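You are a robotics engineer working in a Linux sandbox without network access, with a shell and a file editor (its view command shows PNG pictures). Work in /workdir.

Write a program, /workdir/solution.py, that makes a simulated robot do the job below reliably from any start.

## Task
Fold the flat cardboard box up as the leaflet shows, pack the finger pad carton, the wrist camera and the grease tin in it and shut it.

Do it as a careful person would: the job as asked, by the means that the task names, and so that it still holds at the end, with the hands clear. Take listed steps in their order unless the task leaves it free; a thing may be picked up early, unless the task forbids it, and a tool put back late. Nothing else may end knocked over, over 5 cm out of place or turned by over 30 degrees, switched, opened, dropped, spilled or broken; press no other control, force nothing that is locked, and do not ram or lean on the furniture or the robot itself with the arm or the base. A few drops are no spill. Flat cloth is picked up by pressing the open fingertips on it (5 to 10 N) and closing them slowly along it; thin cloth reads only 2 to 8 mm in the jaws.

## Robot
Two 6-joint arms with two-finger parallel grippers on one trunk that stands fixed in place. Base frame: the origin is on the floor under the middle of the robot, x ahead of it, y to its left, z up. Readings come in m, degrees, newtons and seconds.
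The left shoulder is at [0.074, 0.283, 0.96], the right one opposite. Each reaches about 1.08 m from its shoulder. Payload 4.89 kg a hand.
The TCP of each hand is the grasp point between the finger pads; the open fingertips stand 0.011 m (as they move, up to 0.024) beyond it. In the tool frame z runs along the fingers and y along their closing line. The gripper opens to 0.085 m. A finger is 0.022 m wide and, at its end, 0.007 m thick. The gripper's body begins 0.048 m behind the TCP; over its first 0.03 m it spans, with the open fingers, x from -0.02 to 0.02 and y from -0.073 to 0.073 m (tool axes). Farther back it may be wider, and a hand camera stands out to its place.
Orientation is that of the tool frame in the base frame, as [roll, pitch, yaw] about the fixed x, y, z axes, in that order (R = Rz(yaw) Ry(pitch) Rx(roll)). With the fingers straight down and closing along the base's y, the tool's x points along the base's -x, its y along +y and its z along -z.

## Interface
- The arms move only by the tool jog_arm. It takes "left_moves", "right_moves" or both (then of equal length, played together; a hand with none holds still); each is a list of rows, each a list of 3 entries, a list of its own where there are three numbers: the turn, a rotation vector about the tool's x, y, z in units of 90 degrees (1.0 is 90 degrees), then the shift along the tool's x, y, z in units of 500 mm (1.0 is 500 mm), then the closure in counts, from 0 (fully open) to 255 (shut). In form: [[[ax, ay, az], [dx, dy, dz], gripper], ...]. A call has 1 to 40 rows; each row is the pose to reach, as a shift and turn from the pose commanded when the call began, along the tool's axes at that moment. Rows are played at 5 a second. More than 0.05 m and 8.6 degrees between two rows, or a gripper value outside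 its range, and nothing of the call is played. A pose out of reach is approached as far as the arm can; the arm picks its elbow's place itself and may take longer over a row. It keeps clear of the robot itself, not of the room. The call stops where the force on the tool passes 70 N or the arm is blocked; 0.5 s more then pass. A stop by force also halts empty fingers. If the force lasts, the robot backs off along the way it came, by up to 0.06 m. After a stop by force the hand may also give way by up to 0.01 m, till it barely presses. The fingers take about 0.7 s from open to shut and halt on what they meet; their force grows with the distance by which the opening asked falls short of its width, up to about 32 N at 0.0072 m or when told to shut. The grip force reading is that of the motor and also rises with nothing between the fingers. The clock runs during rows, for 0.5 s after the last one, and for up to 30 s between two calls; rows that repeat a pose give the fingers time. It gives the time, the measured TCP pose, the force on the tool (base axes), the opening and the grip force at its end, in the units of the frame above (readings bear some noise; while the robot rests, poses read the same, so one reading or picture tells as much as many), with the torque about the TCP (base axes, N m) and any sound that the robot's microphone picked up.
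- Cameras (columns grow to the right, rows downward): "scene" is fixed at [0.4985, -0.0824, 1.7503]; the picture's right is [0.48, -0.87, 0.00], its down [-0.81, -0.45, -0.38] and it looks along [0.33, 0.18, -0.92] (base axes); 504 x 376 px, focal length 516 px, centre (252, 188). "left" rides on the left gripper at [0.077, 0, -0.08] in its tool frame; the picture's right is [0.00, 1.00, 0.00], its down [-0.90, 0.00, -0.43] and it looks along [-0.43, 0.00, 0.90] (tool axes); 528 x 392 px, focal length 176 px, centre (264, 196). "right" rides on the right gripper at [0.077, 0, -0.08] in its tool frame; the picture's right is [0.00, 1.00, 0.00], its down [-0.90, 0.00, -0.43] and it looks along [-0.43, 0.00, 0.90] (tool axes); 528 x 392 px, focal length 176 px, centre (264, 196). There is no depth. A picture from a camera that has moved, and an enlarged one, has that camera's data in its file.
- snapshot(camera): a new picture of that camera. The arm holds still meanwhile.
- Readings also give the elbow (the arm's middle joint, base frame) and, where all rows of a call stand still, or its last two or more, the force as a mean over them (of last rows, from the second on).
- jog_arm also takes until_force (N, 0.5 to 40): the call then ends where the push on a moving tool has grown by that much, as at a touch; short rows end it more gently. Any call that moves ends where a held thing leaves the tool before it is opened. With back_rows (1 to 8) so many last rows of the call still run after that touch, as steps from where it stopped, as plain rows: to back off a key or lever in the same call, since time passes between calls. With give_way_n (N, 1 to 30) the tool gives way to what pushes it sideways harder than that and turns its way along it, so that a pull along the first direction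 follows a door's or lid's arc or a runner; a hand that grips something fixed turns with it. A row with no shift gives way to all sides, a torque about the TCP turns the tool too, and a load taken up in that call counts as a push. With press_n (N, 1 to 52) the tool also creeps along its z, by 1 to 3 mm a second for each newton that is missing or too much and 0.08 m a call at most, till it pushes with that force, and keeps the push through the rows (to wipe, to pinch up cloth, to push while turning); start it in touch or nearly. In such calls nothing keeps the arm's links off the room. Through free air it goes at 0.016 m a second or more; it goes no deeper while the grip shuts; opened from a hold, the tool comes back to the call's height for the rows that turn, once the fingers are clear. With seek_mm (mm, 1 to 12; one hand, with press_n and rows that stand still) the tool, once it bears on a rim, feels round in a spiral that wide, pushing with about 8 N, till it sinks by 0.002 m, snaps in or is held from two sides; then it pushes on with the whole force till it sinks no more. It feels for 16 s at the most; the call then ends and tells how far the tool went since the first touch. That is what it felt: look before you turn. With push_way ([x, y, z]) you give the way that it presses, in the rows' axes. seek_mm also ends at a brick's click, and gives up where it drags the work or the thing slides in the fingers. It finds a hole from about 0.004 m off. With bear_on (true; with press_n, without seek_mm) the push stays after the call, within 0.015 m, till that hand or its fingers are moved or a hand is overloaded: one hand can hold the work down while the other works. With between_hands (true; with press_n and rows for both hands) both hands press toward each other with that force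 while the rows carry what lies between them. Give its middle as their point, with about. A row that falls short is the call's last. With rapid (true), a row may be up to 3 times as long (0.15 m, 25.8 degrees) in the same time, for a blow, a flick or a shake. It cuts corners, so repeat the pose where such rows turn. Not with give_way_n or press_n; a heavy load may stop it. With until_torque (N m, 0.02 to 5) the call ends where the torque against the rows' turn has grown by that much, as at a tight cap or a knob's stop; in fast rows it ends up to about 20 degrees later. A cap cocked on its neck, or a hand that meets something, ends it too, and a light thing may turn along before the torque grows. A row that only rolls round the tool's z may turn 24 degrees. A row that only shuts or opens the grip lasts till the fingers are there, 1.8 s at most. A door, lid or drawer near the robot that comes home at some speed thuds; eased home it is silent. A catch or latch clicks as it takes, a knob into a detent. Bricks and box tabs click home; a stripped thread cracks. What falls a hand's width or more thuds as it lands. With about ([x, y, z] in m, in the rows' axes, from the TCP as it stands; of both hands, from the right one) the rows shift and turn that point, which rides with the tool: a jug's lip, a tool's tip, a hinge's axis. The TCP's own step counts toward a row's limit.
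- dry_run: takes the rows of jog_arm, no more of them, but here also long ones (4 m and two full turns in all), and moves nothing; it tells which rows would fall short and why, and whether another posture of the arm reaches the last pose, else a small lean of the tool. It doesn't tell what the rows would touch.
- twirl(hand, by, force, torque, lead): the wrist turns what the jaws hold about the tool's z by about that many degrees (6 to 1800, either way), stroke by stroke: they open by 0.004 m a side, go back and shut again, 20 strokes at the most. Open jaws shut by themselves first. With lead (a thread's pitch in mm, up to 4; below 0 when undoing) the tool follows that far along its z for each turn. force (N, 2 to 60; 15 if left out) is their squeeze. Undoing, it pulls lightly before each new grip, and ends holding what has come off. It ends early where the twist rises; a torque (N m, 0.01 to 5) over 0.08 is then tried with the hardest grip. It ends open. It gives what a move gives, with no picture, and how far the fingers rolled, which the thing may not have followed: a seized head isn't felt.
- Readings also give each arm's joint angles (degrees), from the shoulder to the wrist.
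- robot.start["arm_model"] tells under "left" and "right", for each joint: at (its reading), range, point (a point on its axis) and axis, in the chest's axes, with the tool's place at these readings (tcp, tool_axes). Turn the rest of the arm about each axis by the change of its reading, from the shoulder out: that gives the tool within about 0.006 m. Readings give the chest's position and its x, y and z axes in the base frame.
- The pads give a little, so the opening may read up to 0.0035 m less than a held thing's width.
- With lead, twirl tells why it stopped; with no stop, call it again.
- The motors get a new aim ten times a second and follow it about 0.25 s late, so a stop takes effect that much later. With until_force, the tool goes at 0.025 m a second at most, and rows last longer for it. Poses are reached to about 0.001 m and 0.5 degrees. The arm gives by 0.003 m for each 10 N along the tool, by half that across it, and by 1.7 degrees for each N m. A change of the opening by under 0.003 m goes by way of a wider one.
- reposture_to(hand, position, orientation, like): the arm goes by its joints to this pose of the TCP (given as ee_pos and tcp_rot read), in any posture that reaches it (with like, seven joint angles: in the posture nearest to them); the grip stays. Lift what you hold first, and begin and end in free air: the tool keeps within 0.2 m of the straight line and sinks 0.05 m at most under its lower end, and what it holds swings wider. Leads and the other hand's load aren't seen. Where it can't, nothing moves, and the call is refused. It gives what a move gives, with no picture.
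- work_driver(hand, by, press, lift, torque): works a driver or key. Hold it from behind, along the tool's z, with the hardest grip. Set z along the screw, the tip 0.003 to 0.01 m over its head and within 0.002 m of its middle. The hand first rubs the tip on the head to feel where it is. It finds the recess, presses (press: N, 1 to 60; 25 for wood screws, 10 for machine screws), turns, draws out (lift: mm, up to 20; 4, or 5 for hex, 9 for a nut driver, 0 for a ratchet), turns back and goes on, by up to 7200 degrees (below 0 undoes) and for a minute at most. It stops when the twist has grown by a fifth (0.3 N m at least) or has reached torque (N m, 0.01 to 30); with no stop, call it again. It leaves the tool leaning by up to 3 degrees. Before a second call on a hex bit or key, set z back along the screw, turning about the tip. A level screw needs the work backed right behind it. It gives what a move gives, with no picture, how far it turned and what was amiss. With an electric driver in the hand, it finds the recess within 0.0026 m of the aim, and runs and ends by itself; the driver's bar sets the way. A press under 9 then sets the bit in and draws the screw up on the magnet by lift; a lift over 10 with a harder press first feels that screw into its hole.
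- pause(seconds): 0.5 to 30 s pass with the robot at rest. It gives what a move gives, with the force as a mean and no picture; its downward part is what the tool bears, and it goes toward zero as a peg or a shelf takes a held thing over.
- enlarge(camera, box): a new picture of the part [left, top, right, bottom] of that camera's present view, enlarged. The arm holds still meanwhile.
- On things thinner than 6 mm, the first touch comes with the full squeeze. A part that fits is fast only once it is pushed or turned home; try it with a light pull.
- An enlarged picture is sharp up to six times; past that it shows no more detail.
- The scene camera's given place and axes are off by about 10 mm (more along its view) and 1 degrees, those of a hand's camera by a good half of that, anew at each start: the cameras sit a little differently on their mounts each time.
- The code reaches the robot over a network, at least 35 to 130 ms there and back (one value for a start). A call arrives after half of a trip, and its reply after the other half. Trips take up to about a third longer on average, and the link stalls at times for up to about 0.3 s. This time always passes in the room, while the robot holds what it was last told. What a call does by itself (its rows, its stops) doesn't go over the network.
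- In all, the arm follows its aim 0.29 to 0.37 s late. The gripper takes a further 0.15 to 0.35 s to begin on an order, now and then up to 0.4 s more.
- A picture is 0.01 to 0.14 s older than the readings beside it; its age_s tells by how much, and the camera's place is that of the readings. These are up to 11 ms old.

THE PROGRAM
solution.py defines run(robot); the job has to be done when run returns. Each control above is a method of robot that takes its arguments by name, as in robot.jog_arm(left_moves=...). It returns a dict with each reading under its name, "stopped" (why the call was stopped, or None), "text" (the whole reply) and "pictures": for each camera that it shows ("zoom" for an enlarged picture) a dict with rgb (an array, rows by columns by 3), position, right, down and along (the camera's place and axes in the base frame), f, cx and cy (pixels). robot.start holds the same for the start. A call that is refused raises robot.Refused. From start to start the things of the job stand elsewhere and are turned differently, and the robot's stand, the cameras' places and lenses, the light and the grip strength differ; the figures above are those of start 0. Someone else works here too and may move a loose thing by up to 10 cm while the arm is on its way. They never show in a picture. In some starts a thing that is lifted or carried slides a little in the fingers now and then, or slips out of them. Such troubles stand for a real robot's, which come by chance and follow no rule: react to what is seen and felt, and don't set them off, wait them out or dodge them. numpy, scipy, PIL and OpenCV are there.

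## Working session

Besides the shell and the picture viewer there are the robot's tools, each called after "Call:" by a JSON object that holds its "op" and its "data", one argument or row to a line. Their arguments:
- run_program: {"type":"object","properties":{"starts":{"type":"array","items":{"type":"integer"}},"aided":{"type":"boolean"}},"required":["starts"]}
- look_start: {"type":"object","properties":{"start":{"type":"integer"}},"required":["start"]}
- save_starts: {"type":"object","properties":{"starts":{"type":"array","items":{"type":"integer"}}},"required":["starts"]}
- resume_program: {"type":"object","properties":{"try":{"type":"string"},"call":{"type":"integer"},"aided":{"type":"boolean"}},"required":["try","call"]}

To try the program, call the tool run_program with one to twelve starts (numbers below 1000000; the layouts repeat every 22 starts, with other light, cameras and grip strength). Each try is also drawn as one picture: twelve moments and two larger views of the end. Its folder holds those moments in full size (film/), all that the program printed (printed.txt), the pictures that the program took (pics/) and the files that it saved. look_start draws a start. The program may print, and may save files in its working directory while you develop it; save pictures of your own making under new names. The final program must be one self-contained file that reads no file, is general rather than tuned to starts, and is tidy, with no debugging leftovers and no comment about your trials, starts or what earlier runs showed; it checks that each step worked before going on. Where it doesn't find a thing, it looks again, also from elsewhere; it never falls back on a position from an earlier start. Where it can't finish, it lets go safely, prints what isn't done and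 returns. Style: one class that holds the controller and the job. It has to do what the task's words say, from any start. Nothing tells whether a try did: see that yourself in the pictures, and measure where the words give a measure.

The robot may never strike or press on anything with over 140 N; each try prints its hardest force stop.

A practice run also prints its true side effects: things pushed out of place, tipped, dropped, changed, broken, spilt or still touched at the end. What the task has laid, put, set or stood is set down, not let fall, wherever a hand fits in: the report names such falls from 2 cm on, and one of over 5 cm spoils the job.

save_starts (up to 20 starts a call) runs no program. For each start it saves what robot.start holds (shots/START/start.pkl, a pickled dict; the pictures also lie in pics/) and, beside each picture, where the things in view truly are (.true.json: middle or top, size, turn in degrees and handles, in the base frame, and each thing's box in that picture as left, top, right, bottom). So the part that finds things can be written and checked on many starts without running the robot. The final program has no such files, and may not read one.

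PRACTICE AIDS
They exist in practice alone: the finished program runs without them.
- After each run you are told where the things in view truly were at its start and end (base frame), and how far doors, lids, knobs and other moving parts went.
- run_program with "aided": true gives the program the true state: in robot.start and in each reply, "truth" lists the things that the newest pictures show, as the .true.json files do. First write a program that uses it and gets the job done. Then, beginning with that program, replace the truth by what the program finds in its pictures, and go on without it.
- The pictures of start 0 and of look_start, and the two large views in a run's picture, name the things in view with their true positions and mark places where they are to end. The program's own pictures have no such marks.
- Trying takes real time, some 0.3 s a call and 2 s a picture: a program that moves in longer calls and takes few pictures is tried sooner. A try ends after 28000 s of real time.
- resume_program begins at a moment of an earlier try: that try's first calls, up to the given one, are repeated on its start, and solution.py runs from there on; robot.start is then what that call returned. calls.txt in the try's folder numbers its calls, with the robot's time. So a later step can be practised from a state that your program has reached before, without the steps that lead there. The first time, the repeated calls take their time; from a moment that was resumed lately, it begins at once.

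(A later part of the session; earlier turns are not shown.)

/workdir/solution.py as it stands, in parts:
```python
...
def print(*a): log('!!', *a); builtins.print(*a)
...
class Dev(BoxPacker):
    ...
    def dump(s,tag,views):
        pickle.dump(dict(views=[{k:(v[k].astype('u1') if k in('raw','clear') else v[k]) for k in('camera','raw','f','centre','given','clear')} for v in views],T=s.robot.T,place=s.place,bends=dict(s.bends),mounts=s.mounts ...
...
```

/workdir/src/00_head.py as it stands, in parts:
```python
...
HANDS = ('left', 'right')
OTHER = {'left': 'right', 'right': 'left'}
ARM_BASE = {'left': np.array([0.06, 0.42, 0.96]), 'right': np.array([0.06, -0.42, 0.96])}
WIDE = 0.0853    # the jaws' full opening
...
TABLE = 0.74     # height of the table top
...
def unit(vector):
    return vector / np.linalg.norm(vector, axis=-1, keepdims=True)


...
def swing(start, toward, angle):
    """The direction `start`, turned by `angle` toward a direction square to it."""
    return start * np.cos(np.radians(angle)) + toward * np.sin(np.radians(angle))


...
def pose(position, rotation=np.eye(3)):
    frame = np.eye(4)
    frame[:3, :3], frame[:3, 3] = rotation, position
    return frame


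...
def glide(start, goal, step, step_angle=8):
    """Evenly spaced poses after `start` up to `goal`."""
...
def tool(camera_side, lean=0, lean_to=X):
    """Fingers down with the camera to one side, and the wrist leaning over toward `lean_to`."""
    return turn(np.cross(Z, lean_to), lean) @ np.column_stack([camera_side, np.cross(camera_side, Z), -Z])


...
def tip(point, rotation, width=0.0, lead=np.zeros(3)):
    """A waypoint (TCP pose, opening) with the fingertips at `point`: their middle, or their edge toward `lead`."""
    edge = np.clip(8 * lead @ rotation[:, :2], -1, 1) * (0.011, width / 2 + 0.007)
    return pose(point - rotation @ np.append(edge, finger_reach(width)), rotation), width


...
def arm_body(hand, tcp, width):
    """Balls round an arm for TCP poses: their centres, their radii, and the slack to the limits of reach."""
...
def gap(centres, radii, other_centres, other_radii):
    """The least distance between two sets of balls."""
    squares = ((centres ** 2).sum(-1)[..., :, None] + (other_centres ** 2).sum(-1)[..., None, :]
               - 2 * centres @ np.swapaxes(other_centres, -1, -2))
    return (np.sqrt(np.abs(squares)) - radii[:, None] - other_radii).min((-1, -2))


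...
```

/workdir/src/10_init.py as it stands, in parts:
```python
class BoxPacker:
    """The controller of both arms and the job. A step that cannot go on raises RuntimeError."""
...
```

```bash
cd /workdir && cat src/40_job.py
```

```text
    # ------------------------------------------------------------ folding

    @staticmethod
    def holds(point, away, *states):
        """Poses for holding the box down at a point, leaning `away`, clear of the card in all its `states`."""
        points = np.concatenate([panel_points(bends) for bends in states])
        leans = [(lean, turn(Z, angle) @ away) for lean in (15, 28) for angle in (0, 45, -45, 90, -90)]
        return clear_of(points, [tip(np.append(point, CARD), tool(turn(Z, angle) @ way, lean, way))
                                 for angle in (0, 90, -90) for lean, way in leans])

    def crease_step(self, name, before, along, hold_at, farthest, rest):
        """Lifts a flat panel by its edge and bends it to `farthest`, from where it springs back to `rest`."""
        _, hinge, outward, corners = PANELS[name]
        length = ((corners - hinge) @ outward).max()
        holds = self.holds(hold_at, -outward, before, {**before, name: 90}, {**before, name: farthest})
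        ways = []
        for side in (outward, -outward):
            edge = Edge(hinge + along, outward, length, tool(side))
            sweep = sweep_path(edge, farthest)
            keys = [at_edge(edge, 0.013), sweep[len(sweep) // 4], sweep[len(sweep) // 2 + 3]]
            ways += [(partial(self.crease, hand, hold, edge, sweep, name, rest),
                      [{hand: keys, OTHER[hand]: [hold], 'on table': [np.append(hold_at, 0)]}])
                     for hold in holds for hand in HANDS]
        return f'folding the {name}', ways

    def crease(self, hand, hold, edge, sweep, name, rest):
        self.hold(OTHER[hand], hold, 40)
        if self.bends.get(name, 0) < 15:
            self.lift_edge(hand, edge, 56)
        else:
            self.travel(hand, *self.placed(sweep[:1]))
        self.bends[name] = 24
        self.follow(hand, sweep)
        self.check_crease(name, rest, rest - 22)

    def check_crease(self, name, expected, least):
        self.bends[name] = expected
        self.look([name])
        if self.bends[name] < least:
            raise RuntimeError(f'the {name} rests at only {self.bends[name]:.0f} degrees')

    def lift_edge(self, hand, edge, angle):
        """Pushes a fingertip against the edge of a flat panel, and carries it up by friction."""
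        self.travel(hand, *self.placed([at_edge(edge, 0.008, height=0.035)]))
        self.look_closely()
        self.follow(hand, [at_edge(edge, 0.008, height=0.005)] * 2)
        height, bite = -0.0004, 0.005
        if self.follow(hand, [at_edge(edge, 0.008, height=-0.0015)], 0.002, until_force=3):
            height = self.tcp(hand)[2, 3] - finger_reach(0) - TABLE - 0.0006
            if height > 0.0012:
                raise RuntimeError('the finger came down on the card')
        self.follow(hand, [at_edge(edge, -bite, height=height)], 0.003)
        lack = 10 - self.force(hand) @ edge.outward
        if lack > 1.5:
            bite += min(lack / 2700, 0.004)
            self.follow(hand, [at_edge(edge, -bite, height=height)], 0.003)
        self.follow(hand, [at_edge(edge, -bite, a, height) for a in np.linspace(0, angle, 30)[1:]])
        caught = self.force(hand) @ edge.outward > 2.5
        self.follow(hand, [at_edge(edge, 0.013, height=(edge.length - bite) * np.sin(np.radians(angle)))], 0.008)
        if not caught:
            raise RuntimeError('the edge slipped off the finger')

    def ear_step(self, side, end, before):
        """Turns an ear in, round the end of its upright side."""
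        name, sx, sy = f'{side} {end} ear', SIDES[side], ENDS[end]
        holds = self.holds((0, -sy * 0.05), -sy * Y, before, {**before, name: 150})
        ways = []
        for lean, camera in itertools.product((10, 20), (sy * Y, sx * X, -sx * X, -sy * Y)):
            path = ear_path(sx, sy, tool(camera, lean, sy * Y))
            ways += [(partial(self.fold_ear, hand, hold, path, name), [{hand: path[:37:12], OTHER[hand]: [hold]}])
                     for hold in holds for hand in HANDS]
        return f'folding the {name}', ways

    def fold_ear(self, hand, hold, path, name):
        self.hold(OTHER[hand], hold, 25)
        self.travel(hand, *self.placed([shifted(path[0], 0.06 * Z)]))
        self.look_closely()
        if self.follow(hand, path[:1], 0.01, until_force=5):
            raise RuntimeError('the finger came down on the ear')
        self.follow(hand, path[1:], 0.02)
        self.check_crease(name, 85, 55)

    def square_step(self, side, before):
        """Pushes a side upright again that has leant out while its ears were turned in."""
        name, outward = f'{side} side', SIDES[side] * X
        ways = []
        for way, camera in itertools.product((-Y, Y), (outward, -outward)):
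            path = [tip(outward * x + 0.035 * (way + Z), tool(camera, 12, way), lead=-outward) for x in (0.128, 0.091, 0.125)]
            ways += [(partial(self.square, hand, hold, path, name), [{hand: path[:2], OTHER[hand]: [hold]}])
                     for hold in self.holds((-0.02 * outward - 0.01 * way)[:2], -unit(outward + way), before) for hand in HANDS]
        return f'squaring the {name}', ways

    def square(self, hand, hold, path, name):
        if self.bends[name] < 85:
            self.hold(OTHER[hand], hold, 30)
            self.travel(hand, *self.placed([shifted(path[0], 0.04 * Z)]))
            self.look_closely()
            self.follow(hand, path, 0.005)
            self.check_crease(name, 86, 70)

    def front_step(self, before):
        """Raises the front wall, rolls its inner half over the ears and presses its tabs into the floor's slots."""
        holds = self.holds((0, 0.04), Y, before)
        ways = []
        for sx, camera in itertools.product((-1, 1), (-Y, Y)):
            edge = Edge(-0.143 * Y + CARD / 2 * Z, -Y, 0.0535, tool(camera))
            roll = roll_path(sx)
            pinch = tip((sx * 0.05, -0.0833, 0.02), tool(sx * X, 12, sx * X), 0.011)
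            lean_to = unit(15 * Y - 12 * sx * X)
            for lean, press_camera in itertools.product((19, 28), (Y, -sx * X)):
                press = tip((-sx * 0.045, -0.081, WALL), tool(press_camera, lean, lean_to))
                ways += [(partial(self.roll_front, hand, hold, edge, roll, pinch, press),
                          [{hand: [at_edge(edge, 0.013), roll[0], roll[30], roll[-12], roll[-1]], OTHER[hand]: [hold]},
                           {hand: [pinch], OTHER[hand]: [press]}])
                         for hold in holds for hand in HANDS]
        return 'rolling the front wall', ways

    def roll_front(self, hand, hold, edge, roll, pinch, press):
        other = OTHER[hand]
        self.hold(other, hold, 35)
        if 'front wall' not in self.bends:
            self.lift_edge(hand, edge, 75)
        self.travel(hand, *self.placed(roll[:1]))
        self.follow(hand, roll[1:-5], 0.015)
        for waypoint in roll[-5:]:
            self.follow(hand, [waypoint] * 3)
        self.follow(hand, [(roll[-1][0], 0.03), (pinch[0], 0.03)])
        self.grip(hand, 0.0095)
        self.move(other, [(pose(0.075 * Z) @ self.aim[other], 0.0)], 0.02)
        self.travel(other, *self.placed([shifted(press, 0.018 * Z)]))
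        self.heard = ''
        self.follow(other, [shifted(press, -0.006 * Z)], 0.002, until_force=5)
        for force in (20, 30, 38, 46):
            if self.heard.count('click') < 2:
                self.press(other, force)
        self.move(other, [(pose(0.03 * Z) @ self.aim[other], 0.0)], 0.01)
        self.grip(hand, 0.03)
        if 'click' not in self.heard:
            raise RuntimeError('the tabs did not click into their slots')
        self.bends.update(TRAY)
        self.look()

    def raise_step(self, before):
        """Takes the lid by its flap and swings it up, which creases the back wall."""
        holds = self.holds((0, -0.03), -Y, before)
        ways = []
        for camera in (X, -X):
            path = raise_path(camera)
            ways += [(partial(self.raise_lid, hand, hold, path), [{hand: [path[k] for k in (0, 6, 22, 38)], OTHER[hand]: [hold]}])
                     for hold in holds for hand in HANDS]
        return 'raising the lid', ways

    def raise_lid(self, hand, hold, path):
        self.hold(OTHER[hand], hold, 30)
        self.travel(hand, *self.placed([shifted(path[0], 0.05 * Z)]))
        self.look_closely()
        self.follow(hand, path[:7] + path[6:7] * 4, 0.015)
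        if self.reading[f'{hand}_grip_force'] < 5 or self.reading[f'{hand}_opening'] > 0.012:
            self.grip(hand, 0.05)
            raise RuntimeError('the flap is not between the fingers')
        self.follow(hand, path[7:], 0.02)
        self.grip(hand, 0.05)
        self.move(hand, [(self.aim[hand] @ pose(-0.06 * Z), 0.05)], 0.02)
        self.bends['lid'] = 6
        self.check_crease('back wall', 33, 18)

    # ------------------------------------------------------------ packing

    def pack_step(self, name):
        hand = min(HANDS, key=lambda hand: np.linalg.norm(ARM_BASE[hand] - self.whereabouts(name)))
        keys = [[tip(0.03 * way + 0.005 * Z, tool(side), 0.05) for way in (X, -X, Y, -Y)] for side in (-X, Y, -Y, X)]
        return f'packing the {name}', [(partial(self.pack, name), [{hand: waypoints}]) for waypoints in keys]

    def whereabouts(self, name):
        """Where a thing lies or, if that isn't known, the part of the table beyond the box's front."""
        place = self.things.get(name)
        return carry(lying(self.place), [-0.35 * Y])[0] if place is None else lying(place)[:3, 3]

    def hunt(self, name):
        """Looks for a thing from above several parts of the table, till it is found."""
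        first = self.whereabouts(name)
        along = unit(self.table[1] - self.table[0])
        for target in (first, first - 0.2 * along, first + 0.15 * along, first - 0.4 * along):
            hand = min(HANDS, key=lambda hand: np.linalg.norm(ARM_BASE[hand] - target))
            if self.viewpoint(hand, target, 0.33, (0, 15, 30), lambda rotations: -rotations[:, 2, 2]):
                place, quality = self.search_thing([self.photograph(hand), self.photograph('scene')], name, target[:2], 0.3)
                self.stand_back(hand)
                if quality > 0.6:
                    self.things[name] = place
                    return
        raise RuntimeError(f'the {name} is not to be found')

    def plan_carry(self, name):
        """The hand, the grasp (in the thing's frame) and the drop (in the box's frame) for packing a thing."""
        (length, width, _), _ = THINGS[name]
        frame, box = lying(self.things[name]), panel_points(self.bends, 0.008)
        around = carry(np.linalg.inv(frame) @ lying(self.place), box)
        self.map_room(without=name)
        options = []
        for hand, heading, lean in itertools.product(HANDS, range(0, 360, 15 if length == width else 90), range(-48, 49, 8)):
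            span, across = (length, width) if heading % 180 else (width, length)
            grasp = grasp_pose(swing(X, Y, heading), lean, span), min(span + 0.024, WIDE)
            margin = self.margin(hand, frame @ np.array([grasp[0], grasp[0] @ pose(-0.07 * Z)]), grasp[1])[0].min()
            if margin > -0.008:
                margin = min(margin, hand_gap(around, grasp, 0), 0.008)
                options.append((100 * margin - abs(lean) / 100 - 8 * (span - width), hand, grasp, lean, span, across))
        for _, hand, grasp, lean, span, across in sorted(options, key=lambda option: -option[0])[:25]:
            drop = self.plan_drop(hand, lean, span, across, box)
            if drop and hand_gap(around, grasp, 0) > -0.006:
                return (hand, grasp, span) + drop
        raise RuntimeError(f'there is no way to take the {name} and set it in the box')

    def plan_drop(self, hand, lean, span, across, box):
        """A free spot of the floor, as far into a corner as the fingers fit: the waypoint and the thing's extent."""
        taken = [lattice(*np.linspace(low, high, 7).T, [0.012, 0.022]) for low, high in self.packed.values()]
        obstacles = np.concatenate([box[box[:, 2] > 0.01]] + taken)
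        best, best_score = None, -np.inf
        for side in (X, -X, Y, -Y):
            half = (abs(side) * across + abs(np.cross(side, Z)) * span)[:2] / 2
            for spot in lattice(np.arange(-0.048, 0.049, 0.008), np.arange(-0.044, 0.053, 0.008)):
                low, high = spot - half, spot + half
                if (low < FLOOR_ROOM[0]).any() or (high > FLOOR_ROOM[1]).any() or any(
                        np.maximum(low - other[1], other[0] - high).max() < 0.006 for other in self.packed.values()):
                    continue
                drop = pose(np.append(spot, CARD)) @ grasp_pose(side, lean, span), span + 0.009
                room = hand_gap(obstacles, drop, 0)
                score = abs(spot).sum() + 10 * min(room, 0.001)
                if room > -0.005 and score > best_score and self.margin(
                        hand, lying(self.place) @ np.array([drop[0], pose(0.085 * Z) @ drop[0]]), drop[1])[0].min() > 0:
                    best, best_score = (drop, (low, high)), score
        return best

    def pack(self, name):
        """Picks a thing up, sets it down in the box and looks that it lies there."""
        if self.things[name] is None:
            self.hunt(name)
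        for _ in range(4):
            hand, grasp, span, drop, extent = self.plan_carry(name)
            planned = self.things[name]
            self.travel(hand, (lying(planned) @ grasp[0] @ pose(-0.07 * Z), grasp[1]))
            place, quality = self.search_thing([self.photograph(hand)], name, planned[:2], 0.13)
            if quality < 0.6:
                self.things[name] = None
                raise RuntimeError(f'the {name} is not where it was')
            place[2] = planned[2] + (place[2] - planned[2] + 90) % 180 - 90 if name != 'grease tin' else planned[2]
            self.things[name] = place
            if np.abs((place - planned) / (0.012, 0.012, 12)).max() < 1:
                break
        frame = lying(self.things[name]) @ pose(Z * CARD * self.is_inside(self.things[name])) @ grasp[0]
        self.move(hand, [(frame @ pose(-0.04 * Z), grasp[1])], 0.01)
        if self.move(hand, [(frame, grasp[1])], 0.005, until_force=6):
            raise RuntimeError(f'the fingers came down on the {name}')
        self.grip(hand, 0.0)
        self.check_held(hand, name, grasp[1])
        self.move(hand, [(pose(0.02 * Z) @ frame, 0.0)], 0.008)
        self.check_held(hand, name, grasp[1])
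        self.things[name] = None
        self.travel(hand, *self.placed([(pose(0.075 * Z) @ drop[0], 0.0)]), held=span)
        self.check_held(hand, name, grasp[1])
        self.look_closely()
        self.follow(hand, [(pose(0.02 * Z) @ drop[0], 0.0)], 0.01, until_force=5)
        self.follow(hand, [(pose(-0.004 * Z) @ drop[0], 0.0)], 0.002, until_force=3)
        self.check_held(hand, name, drop[1])
        self.grip(hand, self.reading[f'{hand}_opening'] + 0.01)
        self.move(hand, [(pose(0.085 * Z) @ self.aim[hand], self.width[hand])], 0.015)
        self.grip(hand, WIDE)
        middle = carry(lying(self.place), [np.append(np.mean(extent, axis=0), 0)])[0, :2]
        place, quality = self.search_thing([self.photograph(hand)], name, middle, 0.03)
        if quality < 0.45 or not self.is_inside(place):
            raise RuntimeError(f'the {name} does not show in the box')
        self.packed[name] = extent
        del self.things[name]
        self.look()

    def is_inside(self, place):
        return inset(PANELS['floor'][3], carry(np.linalg.inv(lying(self.place)), [lying(place)[:3, 3]]))[0] > 0.015

    def check_held(self, hand, name, width):
        if self.reading[f'{hand}_opening'] < 0.012:
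            self.grip(hand, width)
            raise RuntimeError(f'the {name} is not between the fingers')

    # ------------------------------------------------------------ shutting

    def shut_step(self):
        """One hand swings the lid over and backs the box; the other tucks the flap in and presses the lid home."""
        ways = []
        for front_camera, camera, lean in itertools.product((-Y, -X, X), (X, -X), (35, 45)):
            swing_up, bring_over, lower = shut_paths(camera)
            hold = tip((0, -0.083, WALL), tool(front_camera, lean, -Y))
            tuck = partial(tip, rotation=tool(front_camera, 15, -Y), lead=Y)
            ways += [(partial(self.shut, hand, hold, tuck, swing_up, bring_over, lower),
                      [{hand: swing_up[::14] + bring_over[13::12], OTHER[hand]: [hold]},
                       {hand: [lower[0], lower[-1]], OTHER[hand]: [tuck((0, -0.12, 0.1)), tuck((0, -0.055, 0.06))]}])
                     for hand in HANDS]
        return 'shutting the lid', ways

    def shut(self, hand, hold, tuck, swing_up, bring_over, lower):
        other = OTHER[hand]
        self.hold(other, hold, 10)
        self.travel(hand, *self.placed([shifted(swing_up[0], 0.02 * Y + 0.1 * Z)]))
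        self.look_closely()
        self.follow(hand, [shifted(swing_up[0], 0.02 * Y)] + swing_up + bring_over, 0.02)
        self.follow(other, [shifted(hold, 0.008 * Z), shifted(hold, 0.02 * Z - 0.06 * Y)])
        self.follow(hand, lower[:1], 0.003)
        self.follow(other, [tuck((0, -0.125, 0.06)), tuck((0, -0.115, 0.035))])
        self.follow(other, [tuck((0, -0.089, 0.035))], 0.004)
        self.follow(other, [tuck((0, -0.125, 0.045)), tuck((0, -0.12, 0.1))])
        self.follow(other, [tuck((0, y, z)) for y, z in ((-0.095, 0.088), (-0.086, 0.076), (-0.072, 0.062))], 0.004)
        self.follow(hand, lower[1:])
        self.follow(other, [tuck((0, y, z)) for y, z in ((-0.09, 0.064), (-0.09, 0.1), (-0.055, 0.1))])
        caught = self.follow(other, [tuck((0, -0.058, WALL + 0.003))], 0.003, until_force=20)
        self.move(hand, [(self.aim[hand] @ pose(-0.05 * Z), WIDE)], 0.01)
        self.bends.update(SHUT)
        self.look(['lid'])
        if caught or self.bends['back wall'] + self.bends['lid'] < 174:
            raise RuntimeError('the lid is not down')

    # ------------------------------------------------------------ the job

    def steps(self):
        steps, bends = [], {}
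        for side, sx in SIDES.items():
            steps.append(self.crease_step(f'{side} side', bends, 0 * Y, (-sx * 0.035, 0), 172, 90))
            bends = {**bends, f'{side} side': 90}
        for end, side in itertools.product(ENDS, SIDES):
            steps.append(self.ear_step(side, end, bends))
            bends = {**bends, f'{side} {end} ear': 85}
        steps += [self.square_step(side, bends) for side in SIDES] + [self.front_step(bends)]
        bends = {**bends, **TRAY}
        for side, sx in SIDES.items():
            steps.append(self.crease_step(f'{side} wing', bends, 0.237 * Y, (-sx * 0.03, 0.225), 176, 91))
            bends = {**bends, f'{side} wing': 91}
        steps.append(self.crease_step('flap', bends, 0 * X, (0, 0.21), 116, 59))
        steps.append(self.raise_step({**bends, 'flap': 59}))
        return steps + [self.pack_step(name) for name in THINGS] + [self.shut_step()]

    def attempt(self, steps):
        """Does the first of the steps; after a mishap it looks anew and tries again."""
        # With things in it the box is not slid any more, so by then there must be room for all that remains.
        needed = len(steps) if len(steps) <= len(THINGS) + 2 else 1
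        for tries_left in range(3, -1, -1):
            try:
                if self.astray:
                    self.look()
                return self.make_room(steps, needed)()
            except (RuntimeError, self.robot.Refused) as error:
                if not tries_left:
                    raise
                print(f'{steps[0][0]}: {error}; trying again')
                self.astray.update(HANDS)

    def run(self):
        steps = [('finding the box', None)]
        try:
            self.survey()
            steps = self.steps()
            while steps:
                self.attempt(steps)
                steps.pop(0)
            print('The box is folded, packed and shut.')
        except (RuntimeError, self.robot.Refused) as error:
            print(f'Stopped: {error}. Not done: ' + ', '.join(name for name, _ in steps))
            for hand in HANDS:
                self.lift_clear(hand)


def run(robot):
    BoxPacker(robot).run()
```

```bash
cd /workdir && cat dev/wrap.py tools/build.sh tools/fake.py tools/off.py tools/lg.sh tools/kin.py tools/mont.py; cat /tmp/v.py; ls runs
```

```text
# ---- development wrapper
import builtins, pickle, zlib, base64, time as _time, traceback
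np.set_printoptions(precision=1, suppress=True, linewidth=200)
_log = open('log.txt', 'w')
def log(*a): builtins.print(*a, file=_log, flush=True)
def print(*a): log('!!', *a); builtins.print(*a)
def short(k): return k.replace('flat cardboard box', '').strip() or 'box'
AB = {'left side':'near side','right side':'far side','left front ear':'near front ear','right front ear':'far front ear','left back ear':'near back ear','right back ear':'far back ear','left lid wing':'near wing','right lid wing':'far wing','lid flap':'flap'}
def ab(n): return ''.join(w[0] for w in n.split()) if ' ' in n else n
def true_place(T):
    P={'left side':(-.0915,0),'right side':(.0915,0),'back wall':(0,.0865),'front wall':(0,-.0865)}
    a=[(0,0)];b=[T['box']['centre'][:2]]
    for k,v in P.items():
        if k in T: a.append(v);b.append(T[k]['pivot'][:2])
    flat=lambda *n:all(k in T and abs(T[k]['now'])<1.5 for k in n)
    if flat('back wall','lid') and 'lid flap' in T: a.append((0,.3025));b.append(T['lid flap']['pivot'][:2])
    a=np.array(a)@[1,1j];b=np.array(b)@[1,1j];r=((b-b.mean())*np.conj(a-a.mean())).sum()
    r=r/abs(r) if len(a)>1 else np.exp(1j*np.radians(T['box']['yaw']));c=b.mean()-r*a.mean()
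    return np.array([c.real,c.imag,np.degrees(np.angle(r))])
class Spy:
    def __init__(s, r): s.r=r;s.start=r.start;s.Refused=r.Refused;s.n=CALL0;s.T={};s.pics=0
    def __getattr__(s, k):
        def f(**a):
            r=getattr(s.r,k)(**a);s.n+=1
            if k=='snapshot':
                s.pics+=1
                for t in r.get('truth',[]): s.T[short(t['name'])]=t
            else:
                s.T={}
                odd=[l[:110] for l in r['text'].split('\n') if l and not l.startswith(('left_','right_','chest','time','stopped')) and 'allow a turn' not in l]
                if r['stopped'] and 'was asked' not in r['stopped']: odd.append(r['stopped'][:90])
                if odd: log('   #%d'%s.n,odd)
            return r
        return f
class Dev(BoxPacker):
    shown={}
    def err(s):
        T=s.robot.T
        if 'box' not in T: return ''
        e=s.place-true_place(T);e[2]=(e[2]+180)%360-180
        return np.append(e[:2]@lying(s.place)[:2,:2]*1e3,e[2])
    def truths(s):
        out=[]
        for k,t in s.robot.T.items():
            if 'now' in t and abs(t['now']-s.shown.get(k,0))>1.5:
                s.shown[k]=t['now'];n=AB.get(k,k);out.append('%s=%.0f(%.0f)'%(ab(n),t['now'],s.bends.get(n,0)))
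        return ' '.join(out)
    def fit_box(s,*a,**k):
        r=super().fit_box(*a,**k);s.share=r[2]
        if KEEP and k.get('calibrate'): s.dump('cal',a[0])
        return r
    def dump(s,tag,views):
        pickle.dump(dict(views=[{k:(v[k].astype('u1') if k in('raw','clear') else v[k]) for k in('camera','raw','f','centre','given','clear')} for v in views],T=s.robot.T,place=s.place,bends=dict(s.bends),mounts=s.mounts,table=s.table),open('v%04d_%s.pkl'%(s.robot.n,tag),'wb'))
    def photograph(s,c):
        v=super().photograph(c);v['raw']=v['rgb'].round();return v
    def look(s,changed=()):
        try: super().look(changed)
        finally:
            log('  look #%d %.2f'%(s.robot.n,s.share),s.err(),s.truths(),'ASTRAY' if s.astray else '')
            if KEEP>1: s.dump('look',s.views)
    def look_closely(s):
        p=s.place
        try: super().look_closely()
        finally: log('  close %.2f'%s.share,s.err(),'moved',(s.place-p)*[1e3,1e3,1])
    def survey(s):
        super().survey();log('survey %.2f'%s.share,s.err(),s.place*[1e3,1e3,1],{k:v is not None for k,v in s.things.items()} if any(v is None for v in s.things.values()) else '')
    def hold(s,h,w,f): super().hold(h,w,f);VERB and log('  hold',h,s.force(h))
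    def follow(s,h,w,step=.01,**o):
        r=super().follow(h,w,step,**o)
        if VERB>1 or VERB and np.linalg.norm(s.force(h))>3:
            M=np.linalg.inv(lying(s.place))@s.tcp(h);log('   f#%d'%s.robot.n,h[0],(M[:3,3]+M[:3,2]*finger_reach(s.width[h]))*1e3,s.force(h),'T' if r else '')
        return r
    def slide(s,h,w,t):
        log('  slide',h,(t[-1]-t[0])*[1e3,1e3,1]);super().slide(h,w,t);s.slid=t[-1]
    def plan_carry(s,n):
        r=super().plan_carry(n);t=s.robot.T.get(n)
        log('  carry',r[0],'lean %d span %d'%(np.degrees(np.arccos(-r[1][0][2,2])),r[2]*1e3),np.mean(r[4],0)*1e3,t and (s.things[n]-[*t['centre'][:2],t['yaw']])*[1e3,1e3,1]);return r
    def make_room(s,steps,needed):
        a=super().make_room(steps,needed);log('  way',a.args[0],'%.0f'%(s.rate(steps[0][1],[s.place])[0][0]*1e3));return a
    def attempt(s,steps):
        if steps[0][0]==STOP: raise KeyboardInterrupt
        log('%s #%d t=%.0f'%(steps[0][0],s.robot.n,s.reading['time']))
        st={k:getattr(s,k) for k in('mounts','place','bends','things','packed','table','easel','clutter','width')};st['left']=len(steps)
        open('s%04d.txt'%s.robot.n,'wb').write(base64.b64encode(zlib.compress(pickle.dumps(st))))
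        super().attempt(steps)
class Resumed(Dev):
    def survey(s):
        s.st=pickle.loads(zlib.decompress(base64.b64decode(STATE)));s.__dict__.update(s.st);s.map_room()
    def steps(s):
        t=s.things;s.things={**dict.fromkeys(THINGS),**t};r=super().steps()[-s.left:];s.things=t;return r
def run(robot):
    t=_time.time();b=(Resumed if STATE else Dev)(Spy(robot))
    try: b.run()
    except KeyboardInterrupt: pass
    except Exception: log(traceback.format_exc());raise
    finally: log('end calls %d pics %d time %.0f real %.0f'%(b.robot.n,b.robot.pics,b.reading['time'],_time.time()-t))
# usage: [VERB=1 KEEP=0 STOP=name] build.sh [run call]  |  build.sh final
cd /workdir
if [ "$1" = final ]; then cat src/*.py > solution.py; exit; fi
ST=""; [ -n "$1" ] && ST=$(cat runs/$1*/s$(printf %04d $2).txt)
(cat src/*.py; echo "VERB=${VERB:-0};KEEP=${KEEP:-0};STOP='${STOP:-}';CALL0=${2:-0};STATE='$ST'"; cat dev/wrap.py) > solution.py
python -m py_compile solution.py
"kinematic dry run of the whole job on a saved start: checks the planner"
import sys;sys.path.insert(0,'/workdir/tools')
from off import *
from scipy.spatial.transform import Rotation as Rot
S=load();np.set_printoptions(precision=3,suppress=True,linewidth=200)
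class Fake(S.BoxPacker):
    def move(s,h,wps,step=.04,**o):
        last=s.aim[h];P=[]
        for f,w in wps: P+=S.glide(last,f,max(step,.02));last=f
        m,balls=s.margin(h,np.array(P),s.width[h]);g=S.gap(*balls,*s.body(S.OTHER[h])).min()
        s.worst=np.minimum(s.worst,[m.min(),g])
        s.aim[h],s.width[h]=wps[-1];s.astray.add(h);r=s.reading=dict(s.reading)
        r[h+'_ee_pos']=last[:3,3];r[h+'_tcp_rot']=Rot.from_matrix(last[:3,:3]).as_euler('xyz',degrees=True);r[h+'_opening']=wps[-1][1];r[h+'_grip_force']=20
        s.heard+='click click';s.n+=1
        return o.get('until_force')==4
    def force(s,h): return s.push
    def lift_edge(s,h,e,a): s.push=10*e.outward;super().lift_edge(h,e,a)
    def look(s,changed=()):
        for h in sorted(s.astray): s.lift_clear(h)
        for h in sorted(s.astray)*2:
            if h in s.astray and s.stand_back(h): s.astray.remove(h)
        if s.astray: s.log.append('NOSTAND%s'%s.astray)
        s.map_room()
    def look_closely(s): pass
    def check_held(s,*a): pass
    def photograph(s,c): return None if s.room is not None else super().photograph(c)
    def search_thing(s,v,n,m,span):
        if v[0] is not None: return super().search_thing(v,n,m,span)
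        return (s.things[n].copy() if s.things[n] is not None else np.append(m,0)),1
    def survey(s): s.map_all(s.find_blank());s.look()
    def slide(s,h,w,t): s.log.append('[slide %s %s]'%(h[0],((t[-1]-t[0])*[100,100,1]).round().astype(int)));super().slide(h,w,t)
    def plan_carry(s,n):
        r=super().plan_carry(n);s.log.append('(%s %d %d %s)'%(r[0][0],np.degrees(np.arccos(-r[1][0][2,2])),r[2]*1e3,(np.mean(r[4],0)*1e3).round().astype(int)));return r
    def make_room(s,steps,needed):
        a=super().make_room(steps,needed);s.log.append(''.join(w[0] for w in steps[0][0].split() if w!='the')+':'+a.args[0][0]+'%d'%(s.rate(steps[0][1],[s.place])[0][0]*1e3));return a
    def attempt(s,steps):
        s.worst=np.ones(2)
        for k in ('near side','far side'):
            if steps[0][0].startswith('squaring the '+k): s.bends[k]=66
        super().attempt(steps)
        if s.worst[0]<-.004 or s.worst[1]<-.015: s.log.append('!%s'%(s.worst*1e3).round())
if __name__=='__main__':
  for n in map(int,sys.argv[1:]):
    r=Still(n);r.Refused=KeyboardInterrupt;b=Fake(r);b.log=[];b.n=0;b.worst=np.ones(2);t=time.time()
    S.print=lambda m:b.log.append('<'+m[:90]+'>') if 'is folded' not in m else None
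    b.run();print(n,' '.join(b.log),b.n,'%ds'%(time.time()-t),flush=True)
import sys,pickle,time,glob,json,numpy as np,cv2
sys.path.insert(0,'/workdir/tools')
from top import truth
def load(parts=None):
    src=''.join(open(f).read() for f in sorted(glob.glob('/workdir/src/*.py')) if parts is None or f.split('/')[-1][:2] in parts)
    open('/tmp/solmod.py','w').write(src);sys.path.insert(0,'/tmp');import solmod;return solmod
class Still:
    def __init__(s,n): s.start=pickle.load(open(f'/workdir/shots/{n}/start.pkl','rb'))
    def snapshot(s,camera): return s.start
def true_place(T):
    T={k.replace('flat cardboard box','').strip() or 'box':v for k,v in T.items()}
    P={'left side':(-.0915,0),'right side':(.0915,0),'back wall':(0,.0865),'front wall':(0,-.0865)}
    a=[(0,0)];b=[T['box']['centre'][:2]]
    for k,v in P.items():
        if k in T: a.append(v);b.append(T[k]['pivot'][:2])
    flat=lambda *n:all(k in T and abs(T[k]['now'])<1.5 for k in n)
    if flat('back wall','lid flap','lid'): a.append((0,.3025));b.append(T['lid flap']['pivot'][:2])
    if flat('back wall','lid'):
        for k,x in(('left lid wing',-.087),('right lid wing',.087)):
            if k in T: a.append((x,.2211));b.append(T[k]['pivot'][:2])
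    a=np.array(a)@[1,1j];b=np.array(b)@[1,1j];r=((b-b.mean())*np.conj(a-a.mean())).sum()
    r=r/abs(r) if len(a)>1 else np.exp(1j*np.radians(T['box']['yaw']));c=b.mean()-r*a.mean()
    return np.array([c.real,c.imag,np.degrees(np.angle(r))])
d=$(ls -d /workdir/runs/${2:-}* | tail -1); echo $d; sed 's/  */ /g; s/\[ /[/g; s/ \]/]/g' $d/log.txt | cut -c1-${1:-200}
import numpy as np
Z=np.array([0,0,1.])
def chain(h,T):
    sg=1 if h=='left' else -1;b=np.array([.06,.42*sg,.96]);z=T[...,:3,2];W=T[...,:3,3]-.242*z;d=W-b
    r=np.hypot(d[...,0],d[...,1]);phi=np.arctan2(d[...,1],d[...,0])+sg*np.arcsin(np.clip(.134/r,0,1))
    f=np.stack([np.cos(phi),np.sin(phi),0*phi],-1);m=sg*np.stack([np.sin(phi),-np.cos(phi),0*phi],-1)
    a=sg*np.cross(m,z);a/=np.linalg.norm(a,axis=-1,keepdims=True)
    P=W-.1*a;u=((P-b)*f).sum(-1);v=(P-b)[...,2];D=np.hypot(u,v)
    q4=np.arccos(np.clip((D**2-.425**2-.392**2)/(2*.425*.392),-1,1))
    q2=np.arctan2(u,v)-np.arctan2(.392*np.sin(q4),.425+.392*np.cos(q4))
    E=b+.425*(np.sin(q2)[...,None]*f+np.cos(q2)[...,None]*Z)
    q7=np.degrees(np.arctan2((T[...,:3,1]*a).sum(-1),-(T[...,:3,0]*a).sum(-1)))
    return dict(b=b,f=f,m=m,a=a,W=W,P=P,E=E,D=D,q1=-sg*np.degrees(phi),q2=np.degrees(q2),q4=np.degrees(q4),q7=q7)
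HAND=np.array([[0,0,.013,.013],[0,0,-.01,.018],[0,.018,-.036,.021],[0,-.018,-.036,.021],[0,.042,-.068,.024],[0,-.042,-.068,.024],[0,0,-.075,.03],[0,0,-.115,.043],[0,0,-.16,.043],[0,0,-.2,.046],[0,0,-.25,.056],[.08,0,-.088,.029],[.05,0,-.11,.022]])
def balls(h,T):
    c=chain(h,T);H=HAND[:,:3]@T[:3,:3].T+T[:3,3];P,W,E,m,b=[c[k] for k in'PWEmb'];K=P-.127*m;E0=E+.007*m
    A=[P,(P+W)/2,(P+K)/2]+[K+(E0-K)*t for t in np.linspace(0,1,7)]+[b+.138*m+(E-b)*t for t in np.linspace(0,1,6)]
    return np.r_[H,A],np.r_[HAND[:,3],.058,.046,.046,.058,[.046]*5,.065,[.068]*6]
import sys
from PIL import Image
out=sys.argv[1]; cols=int(sys.argv[2]); sc=float(sys.argv[3])
ims=[Image.open(f).convert('RGB') for f in sys.argv[4:]]
w=int(max(i.size[0] for i in ims)*sc);h=int(max(i.size[1] for i in ims)*sc)
rows=(len(ims)+cols-1)//cols
W=Image.new('RGB',(w*cols,h*rows))
for k,i in enumerate(ims): W.paste(i.resize((int(i.size[0]*sc),int(i.size[1]*sc)),Image.LANCZOS),((k%cols)*w,(k//cols)*h))
W.save(out)
import sys;sys.path.insert(0,'tools')
from off import *
S=load();np.set_printoptions(precision=1,suppress=True,linewidth=200);ims=[]
for s in map(int,sys.argv[1:]):
    b=S.BoxPacker(Still(s));T=truth(s);tp=true_place(T);t0=time.time()
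    vs=[b.photograph(c) for c in b.mounts]
    b.place=b.search_box(vs,(.65,0,0),(.4,.6,180));e0=(b.place-tp)*[1e3,1e3,1];t1=time.time()
    for v in vs:b.sort_colours(v)
    b.place,_,sh=b.fit_box(vs,b.place,(14,8,4,3),True);t2=time.time()
    b.map_table(vs)
    for v in vs:b.sort_colours(v)
    b.map_easel(vs);b.map_clutter(vs);t3=time.time();out=''
    if 'box leaflet' in T:
        t=T['box leaflet'];p=b.easel_place[0];out+=' easel %s'%((np.append(S.carry(S.lying(p),[(0,.0965,0)])[0,:2],p[2])-[*t['centre'][:2],t['yaw']])*[1e3,1e3,1])
    im=np.zeros(S.GRID.shape,'u1');im[S.inset(b.table,S.GRID)>0]=(0,90,0);im[...,0]=b.clutter*2500;im[...,2]=np.where(b.easel>0,80+b.easel*600,0)
    im[b.cells(S.carry(S.lying(b.place),S.panel_points({},.005)))]=(200,150,80)
    for n in S.THINGS:
        p,q=b.search_thing(vs,n,S.carry(S.lying(b.place),[(0,-.35,0)])[0,:2],.35);t=T[n];e=(p-[*t['centre'][:2],t['yaw']])*[1e3,1e3,1];e[2]=(e[2]+90)%180-90
        out+=' %s %.2f'%(e.round().astype(int),q);cv2.circle(im,tuple(int(k) for k in b.cells(p)[::-1]),2,(255,255,255),-1)
    print(s,e0.round().astype(int),(b.place-tp)*[1e3,1e3,1],'%.2f E%.2f'%(sh,b.easel_place[1]),out,np.diff([t0,t1,t2,t3,time.time()]).round().astype(int),flush=True)
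    im=np.ascontiguousarray(im[::-1,::-1]);cv2.putText(im,str(s),(5,20),0,.7,(255,255,255),2);ims.append(im)
while len(ims)%5: ims.append(ims[0]*0)
cv2.imwrite('/tmp/a.png',np.vstack([np.hstack(ims[i:i+5]) for i in range(0,len(ims),5)])[...,::-1])
002_start0
003_start14
004_start10
005_start10
006_start10
007_start17
008_start17
009_start17
010_start17
011_start17
012_start17
013_start17
014_start17
015_start17
016_start17
017_start17
018_start17
019_start17
020_start17
021_start17
022_start17
023_start17
024_start17
025_start17
026_start17
027_start17
028_start17
029_start17
030_start17
```

```bash
cd /workdir && sh tools/lg.sh 180 && ls runs/030_start17 | head -50 && ls runs/030_start17/film
```

```text
/workdir/runs/030_start17
folding the near side #26 t=73
 look #31 0.99 [0.1 0. 0.1] 
 way right 18
 hold left [-3.6 2.2 39.9]
 close 0.98 [0.1 0.5 0.1] moved [-0.3 0.2 -0.]
 f#45 r [-155.1 0.1 -0.1] [-12.7 -0.3 2.1] 
 f#46 r [-131.6 -0.4 41.] [-8.1 0.1 4.3] 
 look #56 0.87 [0. -0.2 -0.] ns=82(83) nfe=-34(0) nbe=-35(0) 
folding the far side #56 t=138
 way left 18
 hold right [-4.2 1.7 39.7]
 close 0.79 [-0.2 0.2 -0.1] moved [-0.1 0.4 0.2]
 f#70 l [155.5 -0.1 0.8] [12.6 -2.3 0.6] 
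 f#71 l [134.8 -0. 43.2] [10.9 -0.1 7.2] 
 look #81 0.79 [-0.1 -0.2 0.] fbe=-33(0) fs=82(82) 
folding the near front ear #81 t=199
 way right 11
 hold left [-0. 4.5 25.2]
 close 0.85 [-0.9 0.1 0.1] moved [-0.4 -0.5 -0.1]
 look #102 0.80 [-0.1 -0.2 0.] ns=80(80) nfe=85(87) 
folding the far front ear #102 t=245
 slide left [-80. 0. 0.]
 close 0.77 [0.6 0.1 0.2] moved [0.3 0.6 0.1]
 look #116 0.83 [-0.1 -0.4 0.] 
 slide left [-40. 20. 0.]
 close 0.77 [0.4 -0.3 -0.] moved [0.3 0.4 -0.]
 look #130 0.83 [-0.3 -0.2 -0.1] 
 way left -1
 hold right [-0.7 -1.5 22.2]
 close 0.79 [0.7 -0.4 -0.] moved [0.8 1. -0.1]
 look #151 0.87 [0. -0.5 -0.1] 
folding the near back ear #151 t=359
 way left 18
 hold right [-1.7 0.7 24.]
 close 0.71 [0. -0.1 -0.1] moved [-0.1 0.2 0.]
 look #172 0.93 [-0.2 -0.4 -0.1] ns=71(71) nbe=82(81) 
folding the far back ear #172 t=406
 slide left [0. 20. 24.]
 close 0.97 [-0.1 -0.1 -0.2] moved [-0.2 0.2 0.]
 #180 ['stopped in row 9 (left hand): the held thing left the tool; the commanded pose is now the ']
 look #187 0.93 [-0.2 -0.4 -0.1] 
 slide left [-20. 20. 16.]
 close 0.95 [-0.2 -0.5 0.1] moved [0.1 0. 0.]
 #196 ['stopped in row 3 (left hand): the held thing left the tool; the commanded pose is now the ']
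 look #202 0.85 [0.5 -0.3 0.2] 
 slide left [-20. 20. 16.]
 close 0.97 [0.2 -0.4 -0.1] moved [-0.2 -0.4 -0.3]
 look #216 0.85 [0.8 -0.6 0.3] 
 way left -2
 hold right [-5. 2. 26.]
 close 0.85 [-0.5 -0.9 0.3] moved [-0.1 -1.2 -0.1]
 look #237 0.98 [-0. -0.3 -0.] fbe=81(81) fs=75(76) 
squaring the near side #237 t=543
 way right 18
 hold left [-2.6 2.2 29.3]
 close 0.92 [-0.2 0.6 -0.1] moved [-0.8 0.3 -0.1]
 look #256 0.96 [-0.2 -0.4 -0.] ns=82(82) 
squaring the far side #256 t=580
 way left 18
 hold right [-2.3 -0.2 30.8]
 close 0.89 [-1. -0.3 0.] moved [-0.3 -0.2 0.]
 look #275 0.99 [0.4 -0.5 0.] fs=82(83) 
rolling the front wall #275 t=619
 way right 18
 hold left [-1.5 2.2 36.]
 close 0.90 [0.1 0.5 -0.1] moved [-0.9 0.3 0.]
 f#289 r [-0.6 -208.8 0.3] [-2.6 -14.5 2.4] 
 f#290 r [-0.1 -167.6 46.] [-0.6 -3.9 1.2] 
 f#296 r [-49.9 -71.8 40.3] [-1.8 6.1 16.4] 
 f#297 r [-49.8 -70.4 35.6] [-3.1 -0. 23.4] 
 f#298 r [-49.7 -74.2 32.5] [-4.2 4.6 24.7] 
 #299 ['stopped in row 3 (right hand): the held thing left the tool; the commanded pose is now the']
 f#300 r [-49.2 -78.3 25.7] [-4.4 0.5 15.5] 
 f#301 r [-49.2 -80.9 20.4] [0.5 -0.3 5.6] 
 f#302 r [-49.3 -83.5 19.] [-0.1 -0.2 3.9] 
 f#303 r [-50.4 -82.4 21.3] [0.6 3.6 -0.3] 
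 #311 ['heard: click, click', 'stopped in row 7 (right hand): the held thing left the tool; the commanded pose is now the']
 look #321 0.99 [-0.6 -0.3 -0.2] ns=89(90) nfe=90(90) wt=80(90) fs=89(90) iw=99(90) 
folding the near wing #321 t=722
 way right 18
 hold left [-1.7 3.6 38.6]
 close 0.87 [-1.5 -0.6 -0.4] moved [-0.3 -0.9 -0.2]
 f#335 r [-142.7 237.2 -2.] [-12. -0.6 0.] 
 f#336 r [-124.2 237.3 35.3] [-11.6 -1.2 10.1] 
 look #346 0.99 [-0.5 -0.5 -0.] nw=89(90) 
folding the far wing #346 t=780
 way left 18
 hold right [-6.4 -1.1 41.1]
 close 0.94 [-0.8 -0.9 0.] moved [0.3 -0.5 0.1]
 f#360 l [143.7 237.5 0.2] [17.7 2.5 -0.3] 
 f#361 l [124.5 237.1 35.8] [11.2 0.1 9.1] 
 look #371 0.99 [-0. -0.2 -0.] fw=90(91) 
folding the flap #371 t=840
 way right 18
 hold left [-1.4 1.7 39.8]
 #379 ['right hand out of reach, approached as far as the arm can: row 4 (row 4: the arm would meet the other arm; sho']
 #380 ['right hand out of reach, approached as far as the arm can: row 1 (row 1: the arm would meet the other arm; sho']
!! folding the flap: the right hand did not get where it should; trying again
 #381 ['left hand out of reach, approached as far as the arm can: row 1 (row 1: the arm would meet the other arm; shor']
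 #383 ['left hand out of reach, approached as far as the arm can: row 5 (row 5: the arm would meet the other arm; shor']
 look #387 0.94 [1. 0.1 0.1] 
 way right 18
 hold left [-1.8 2.1 38.7]
 #395 ['right hand out of reach, approached as far as the arm can: row 4 (row 4: the arm would meet the other arm; sho']
 #396 ['right hand out of reach, approached as far as the arm can: row 1 (row 1: the arm would meet the other arm; sho']
!! folding the flap: the right hand did not get where it should; trying again
 #397 ['left hand out of reach, approached as far as the arm can: row 1 (row 1: the arm would meet the other arm; shor']
 #399 ['left hand out of reach, approached as far as the arm can: row 5 (row 5: the arm would meet the other arm; shor']
 look #403 0.95 [0.8 0.2 0.2] 
 way right 18
 hold left [-4.4 2.7 40.2]
 #411 ['right hand out of reach, approached as far as the arm can: row 4 (row 4: the arm would meet the other arm; sho']
 #412 ['right hand out of reach, approached as far as the arm can: row 1 (row 1: the arm would meet the other arm; sho']
!! folding the flap: the right hand did not get where it should; trying again
 #413 ['left hand out of reach, approached as far as the arm can: row 1 (row 1: the arm would meet the other arm; shor']
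 #415 ['left hand out of reach, approached as far as the arm can: row 5 (row 5: the arm would meet the other arm; shor']
 look #419 0.95 [0.7 -0.1 0.2] 
 way right 18
 hold left [-3.5 2.9 39.4]
 #427 ['right hand out of reach, approached as far as the arm can: row 4 (row 4: the arm would meet the other arm; sho']
 #428 ['right hand out of reach, approached as far as the arm can: row 1 (row 1: the arm would meet the other arm; sho']
!! Stopped: the right hand did not get where it should. Not done: folding the flap, raising the lid, packing the finger pad carton, packing the wrist camera, packing the grease tin
 #429 ['left hand out of reach, approached as far as the arm can: row 1 (row 1: the arm would meet the other arm; shor']
end calls 430 pics 92 time 958 real 1366
calls.txt
film
film.png
log.txt
pics
printed.txt
s0026.txt
s0056.txt
s0081.txt
s0102.txt
s0151.txt
s0172.txt
s0237.txt
s0256.txt
s0275.txt
s0321.txt
s0346.txt
s0371.txt
solution.py
00_0s.png
01_77s.png
02_113s.png
03_175s.png
04_236s.png
05_342s.png
06_436s.png
07_573s.png
08_619s.png
09_766s.png
10_840s.png
11_958s.png
```

View /workdir/start0/pics/000_scene.png

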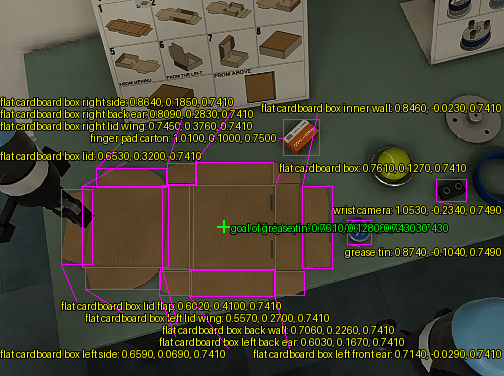

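```bash
cd /workdir && sed -n 376,384p runs/030_start17/calls.txt | cut -c1-400; cat runs/030_start17/printed.txt | head -20 | cut -c1-300; python tools/mont.py /tmp/a.png 2 1 runs/030_start17/film/10*.png runs/030_start17/film/11*.png
```

```text
376 853.4 s jog_arm
377 855.5 s jog_arm
378 859.8 s jog_arm
379 861.4 s jog_arm
380 862.3 s jog_arm
381 863.2 s jog_arm
382 865.4 s jog_arm
383 867.5 s jog_arm
384 873.8 s jog_arm
folding the flap: the right hand did not get where it should; trying again
folding the flap: the right hand did not get where it should; trying again
folding the flap: the right hand did not get where it should; trying again
Stopped: the right hand did not get where it should. Not done: folding the flap, raising the lid, packing the finger pad carton, packing the wrist camera, packing the grease tin, shutting the lid
```

View /tmp/a.png

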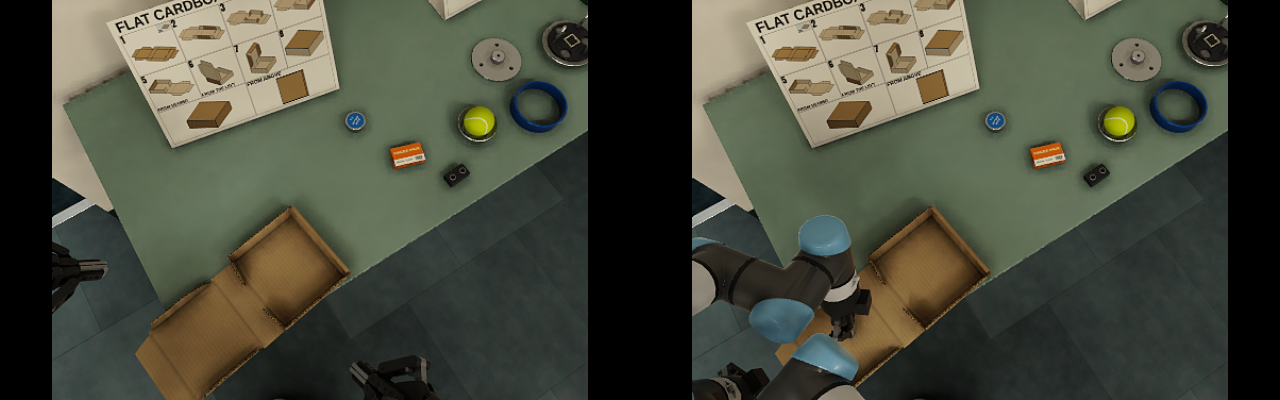

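```bash
cd /workdir && grep -l dry_run dev/*.py; grep -h -m3 "would meet" runs/*/log.txt runs/*/printed.txt | cut -c1-500 | head -8; f=$(grep -l dry_run dev/*.py | tail -1); cat $f | cut -c1-220 | head -50
```

```text
dev/e13.py
{'stopped': None, 'text': "left hand would fall short: row 1 (row 1: the arm would meet the robot's body; short by 0.018 m and 2.0 degrees; no clear posture reaches the last pose from here; it does with the tool turned by [-10.0, 9.0, -6.0] degrees about the base axes)", 'left hand would fall short': "row 1 (row 1: the arm would meet the robot's body; short by 0.018 m and 2.0 degrees; no clear posture reaches the last pose from here; it does with the tool turned by [-10.0, 9.0, -6.0] degrees abo
   #379 ['right hand out of reach, approached as far as the arm can: row 4 (row 4: the arm would meet the other arm; sho']
   #380 ['right hand out of reach, approached as far as the arm can: row 1 (row 1: the arm would meet the other arm; sho']
   #381 ['left hand out of reach, approached as far as the arm can: row 1 (row 1: the arm would meet the other arm; shor']
def run(robot):
    d=Ops(robot);d.setB();out=[];rng=np.random.default_rng(0)
    def dry(h,T):
        C=d.cmd[h];row=[(Rot.from_matrix(C[:3,:3].T@T[:3,:3]).as_rotvec()/(np.pi/2)).tolist(),(C[:3,:3].T@(T[:3,3]-C[:3,3])/.5).tolist(),255]
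        try: r=robot.dry_run(**{h+'_moves':[row]})
        except robot.Refused as e: return 'REF '+str(e)
        return r
    r=dry('left',d.P([.03,.35,.01],rot(X,-25)@RY));print({k:v for k,v in r.items() if k!='pictures'})
    r=dry('left',d.P([.03,.3,.01],rot(X,-25)@RY));print(r['text'])
    d.go('right',[pose([.5,-.65,1.0],d.cmd['right'][:3,:3])],255);d.go('left',[d.cmd['left']],255)
    for i in range(250):
        a=rng.uniform(-75,10);r=rng.uniform(.2,.5);p=np.array([.06,.42,rng.uniform(.765,.9)])+r*rot(Z,a)@X
        R=rot(rot(Z,rng.uniform(0,360))@X,rng.uniform(0,40))@toolR(-Z,rot(Z,a+rng.uniform(-130,130))@-X)
        T=pose(p,R);out.append(('left',T,None,dry('left',T)['text']))
    d.go('left',[pose([.5,.6,1.0],d.cmd['left'][:3,:3])],255)
    for R in (Ry,rot(X,25)@Ry,rot(Y,-20)@Rx):
        d.travel('right',d.P([0,0,.03],R),255);q=d.last['right_joint angles']
        for i in range(120):
            v=rot(Z,rng.uniform(-20,150))@X*rng.uniform(.02,.2)+Z*rng.uniform(.01,.08)
            Rl=rot(rot(Z,rng.uniform(0,360))@X,rng.uniform(0,25))@toolR(-Z,rot(Z,90+rng.uniform(-130,130))@X)
            T=d.P(v,Rl);out.append(('left',T,(d.meas('right'),q),dry('left',T)['text']))
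    pickle.dump(out,open('dry.pkl','wb'))
```

```bash
cd /workdir && cat > dev/e20.py <<'EOF'

import pickle,time
def run(robot):
    b=BoxPacker(robot);rng=np.random.default_rng(1);out=[];t0=time.time()
    def rnd(hand,p,w):
        for _ in range(200):
            T=tip(p,tool(swing(X,Y,rng.uniform(0,360)),rng.choice([0,0,12,15,28,35]),swing(X,Y,rng.uniform(0,360))),w)[0]
            if arm_body(hand,T,w)[2]>.02: return T
    def row(h,T,w):
        c=np.linalg.inv(b.aim[h])@T
        return [(Rotation.from_matrix(c[:3,:3]).as_rotvec(degrees=True)/90).tolist(),(c[:3,3]/.5).tolist(),float(255*(1-w/WIDE))]
    while len(out)<700:
        h=HANDS[len(out)%2];o=OTHER[h];p=np.array([rng.uniform(.4,.8),rng.uniform(-.15,.35),TABLE+rng.uniform(0,.06)])
        w,wo=rng.choice([0,0,0,.044,.085],2)
        O=rnd(o,p,wo);G=rnd(h,p+swing(X,Y,rng.uniform(0,360))*rng.uniform(0,.2),w)
        if O is None or G is None: continue
        S=pose(.3*unit(unit((ARM_BASE[h]-p)*(1,1,0))+rng.normal(size=3)*.6*(1,1,0)+Z*rng.uniform(0,1)))@G
        P=np.array(glide(S,G,.0086));c,r,s=arm_body(h,P,w);g=gap(c,r,*arm_body(o,O,wo)[:2])
        if s.min()<.02 or g[0]<.04 or g.min()>.03: continue
        far={k:pose((.55,.55*np.sign(ARM_BASE[k][1]),1.05),b.aim[k][:3,:3]) for k in HANDS}
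        rows={h:[row(h,far[h],w),row(h,far[h],w)]+[row(h,T,w) for T in P],o:[row(o,far[o],wo)]+[row(o,O,wo)]*(len(P)+1)}
        try: t=robot.dry_run(left_moves=rows['left'],right_moves=rows['right'])['text']
        except robot.Refused as e: t='REF'+str(e)
        out.append((h,P,w,O,wo,t))
        if len(out)<4: print(t[:400])
    pickle.dump(out,open('dry.pkl','wb'))
EOF
cat src/00_head.py src/05_paths.py src/10_init.py dev/e20.py > solution.py
```

```text
(no output)
```

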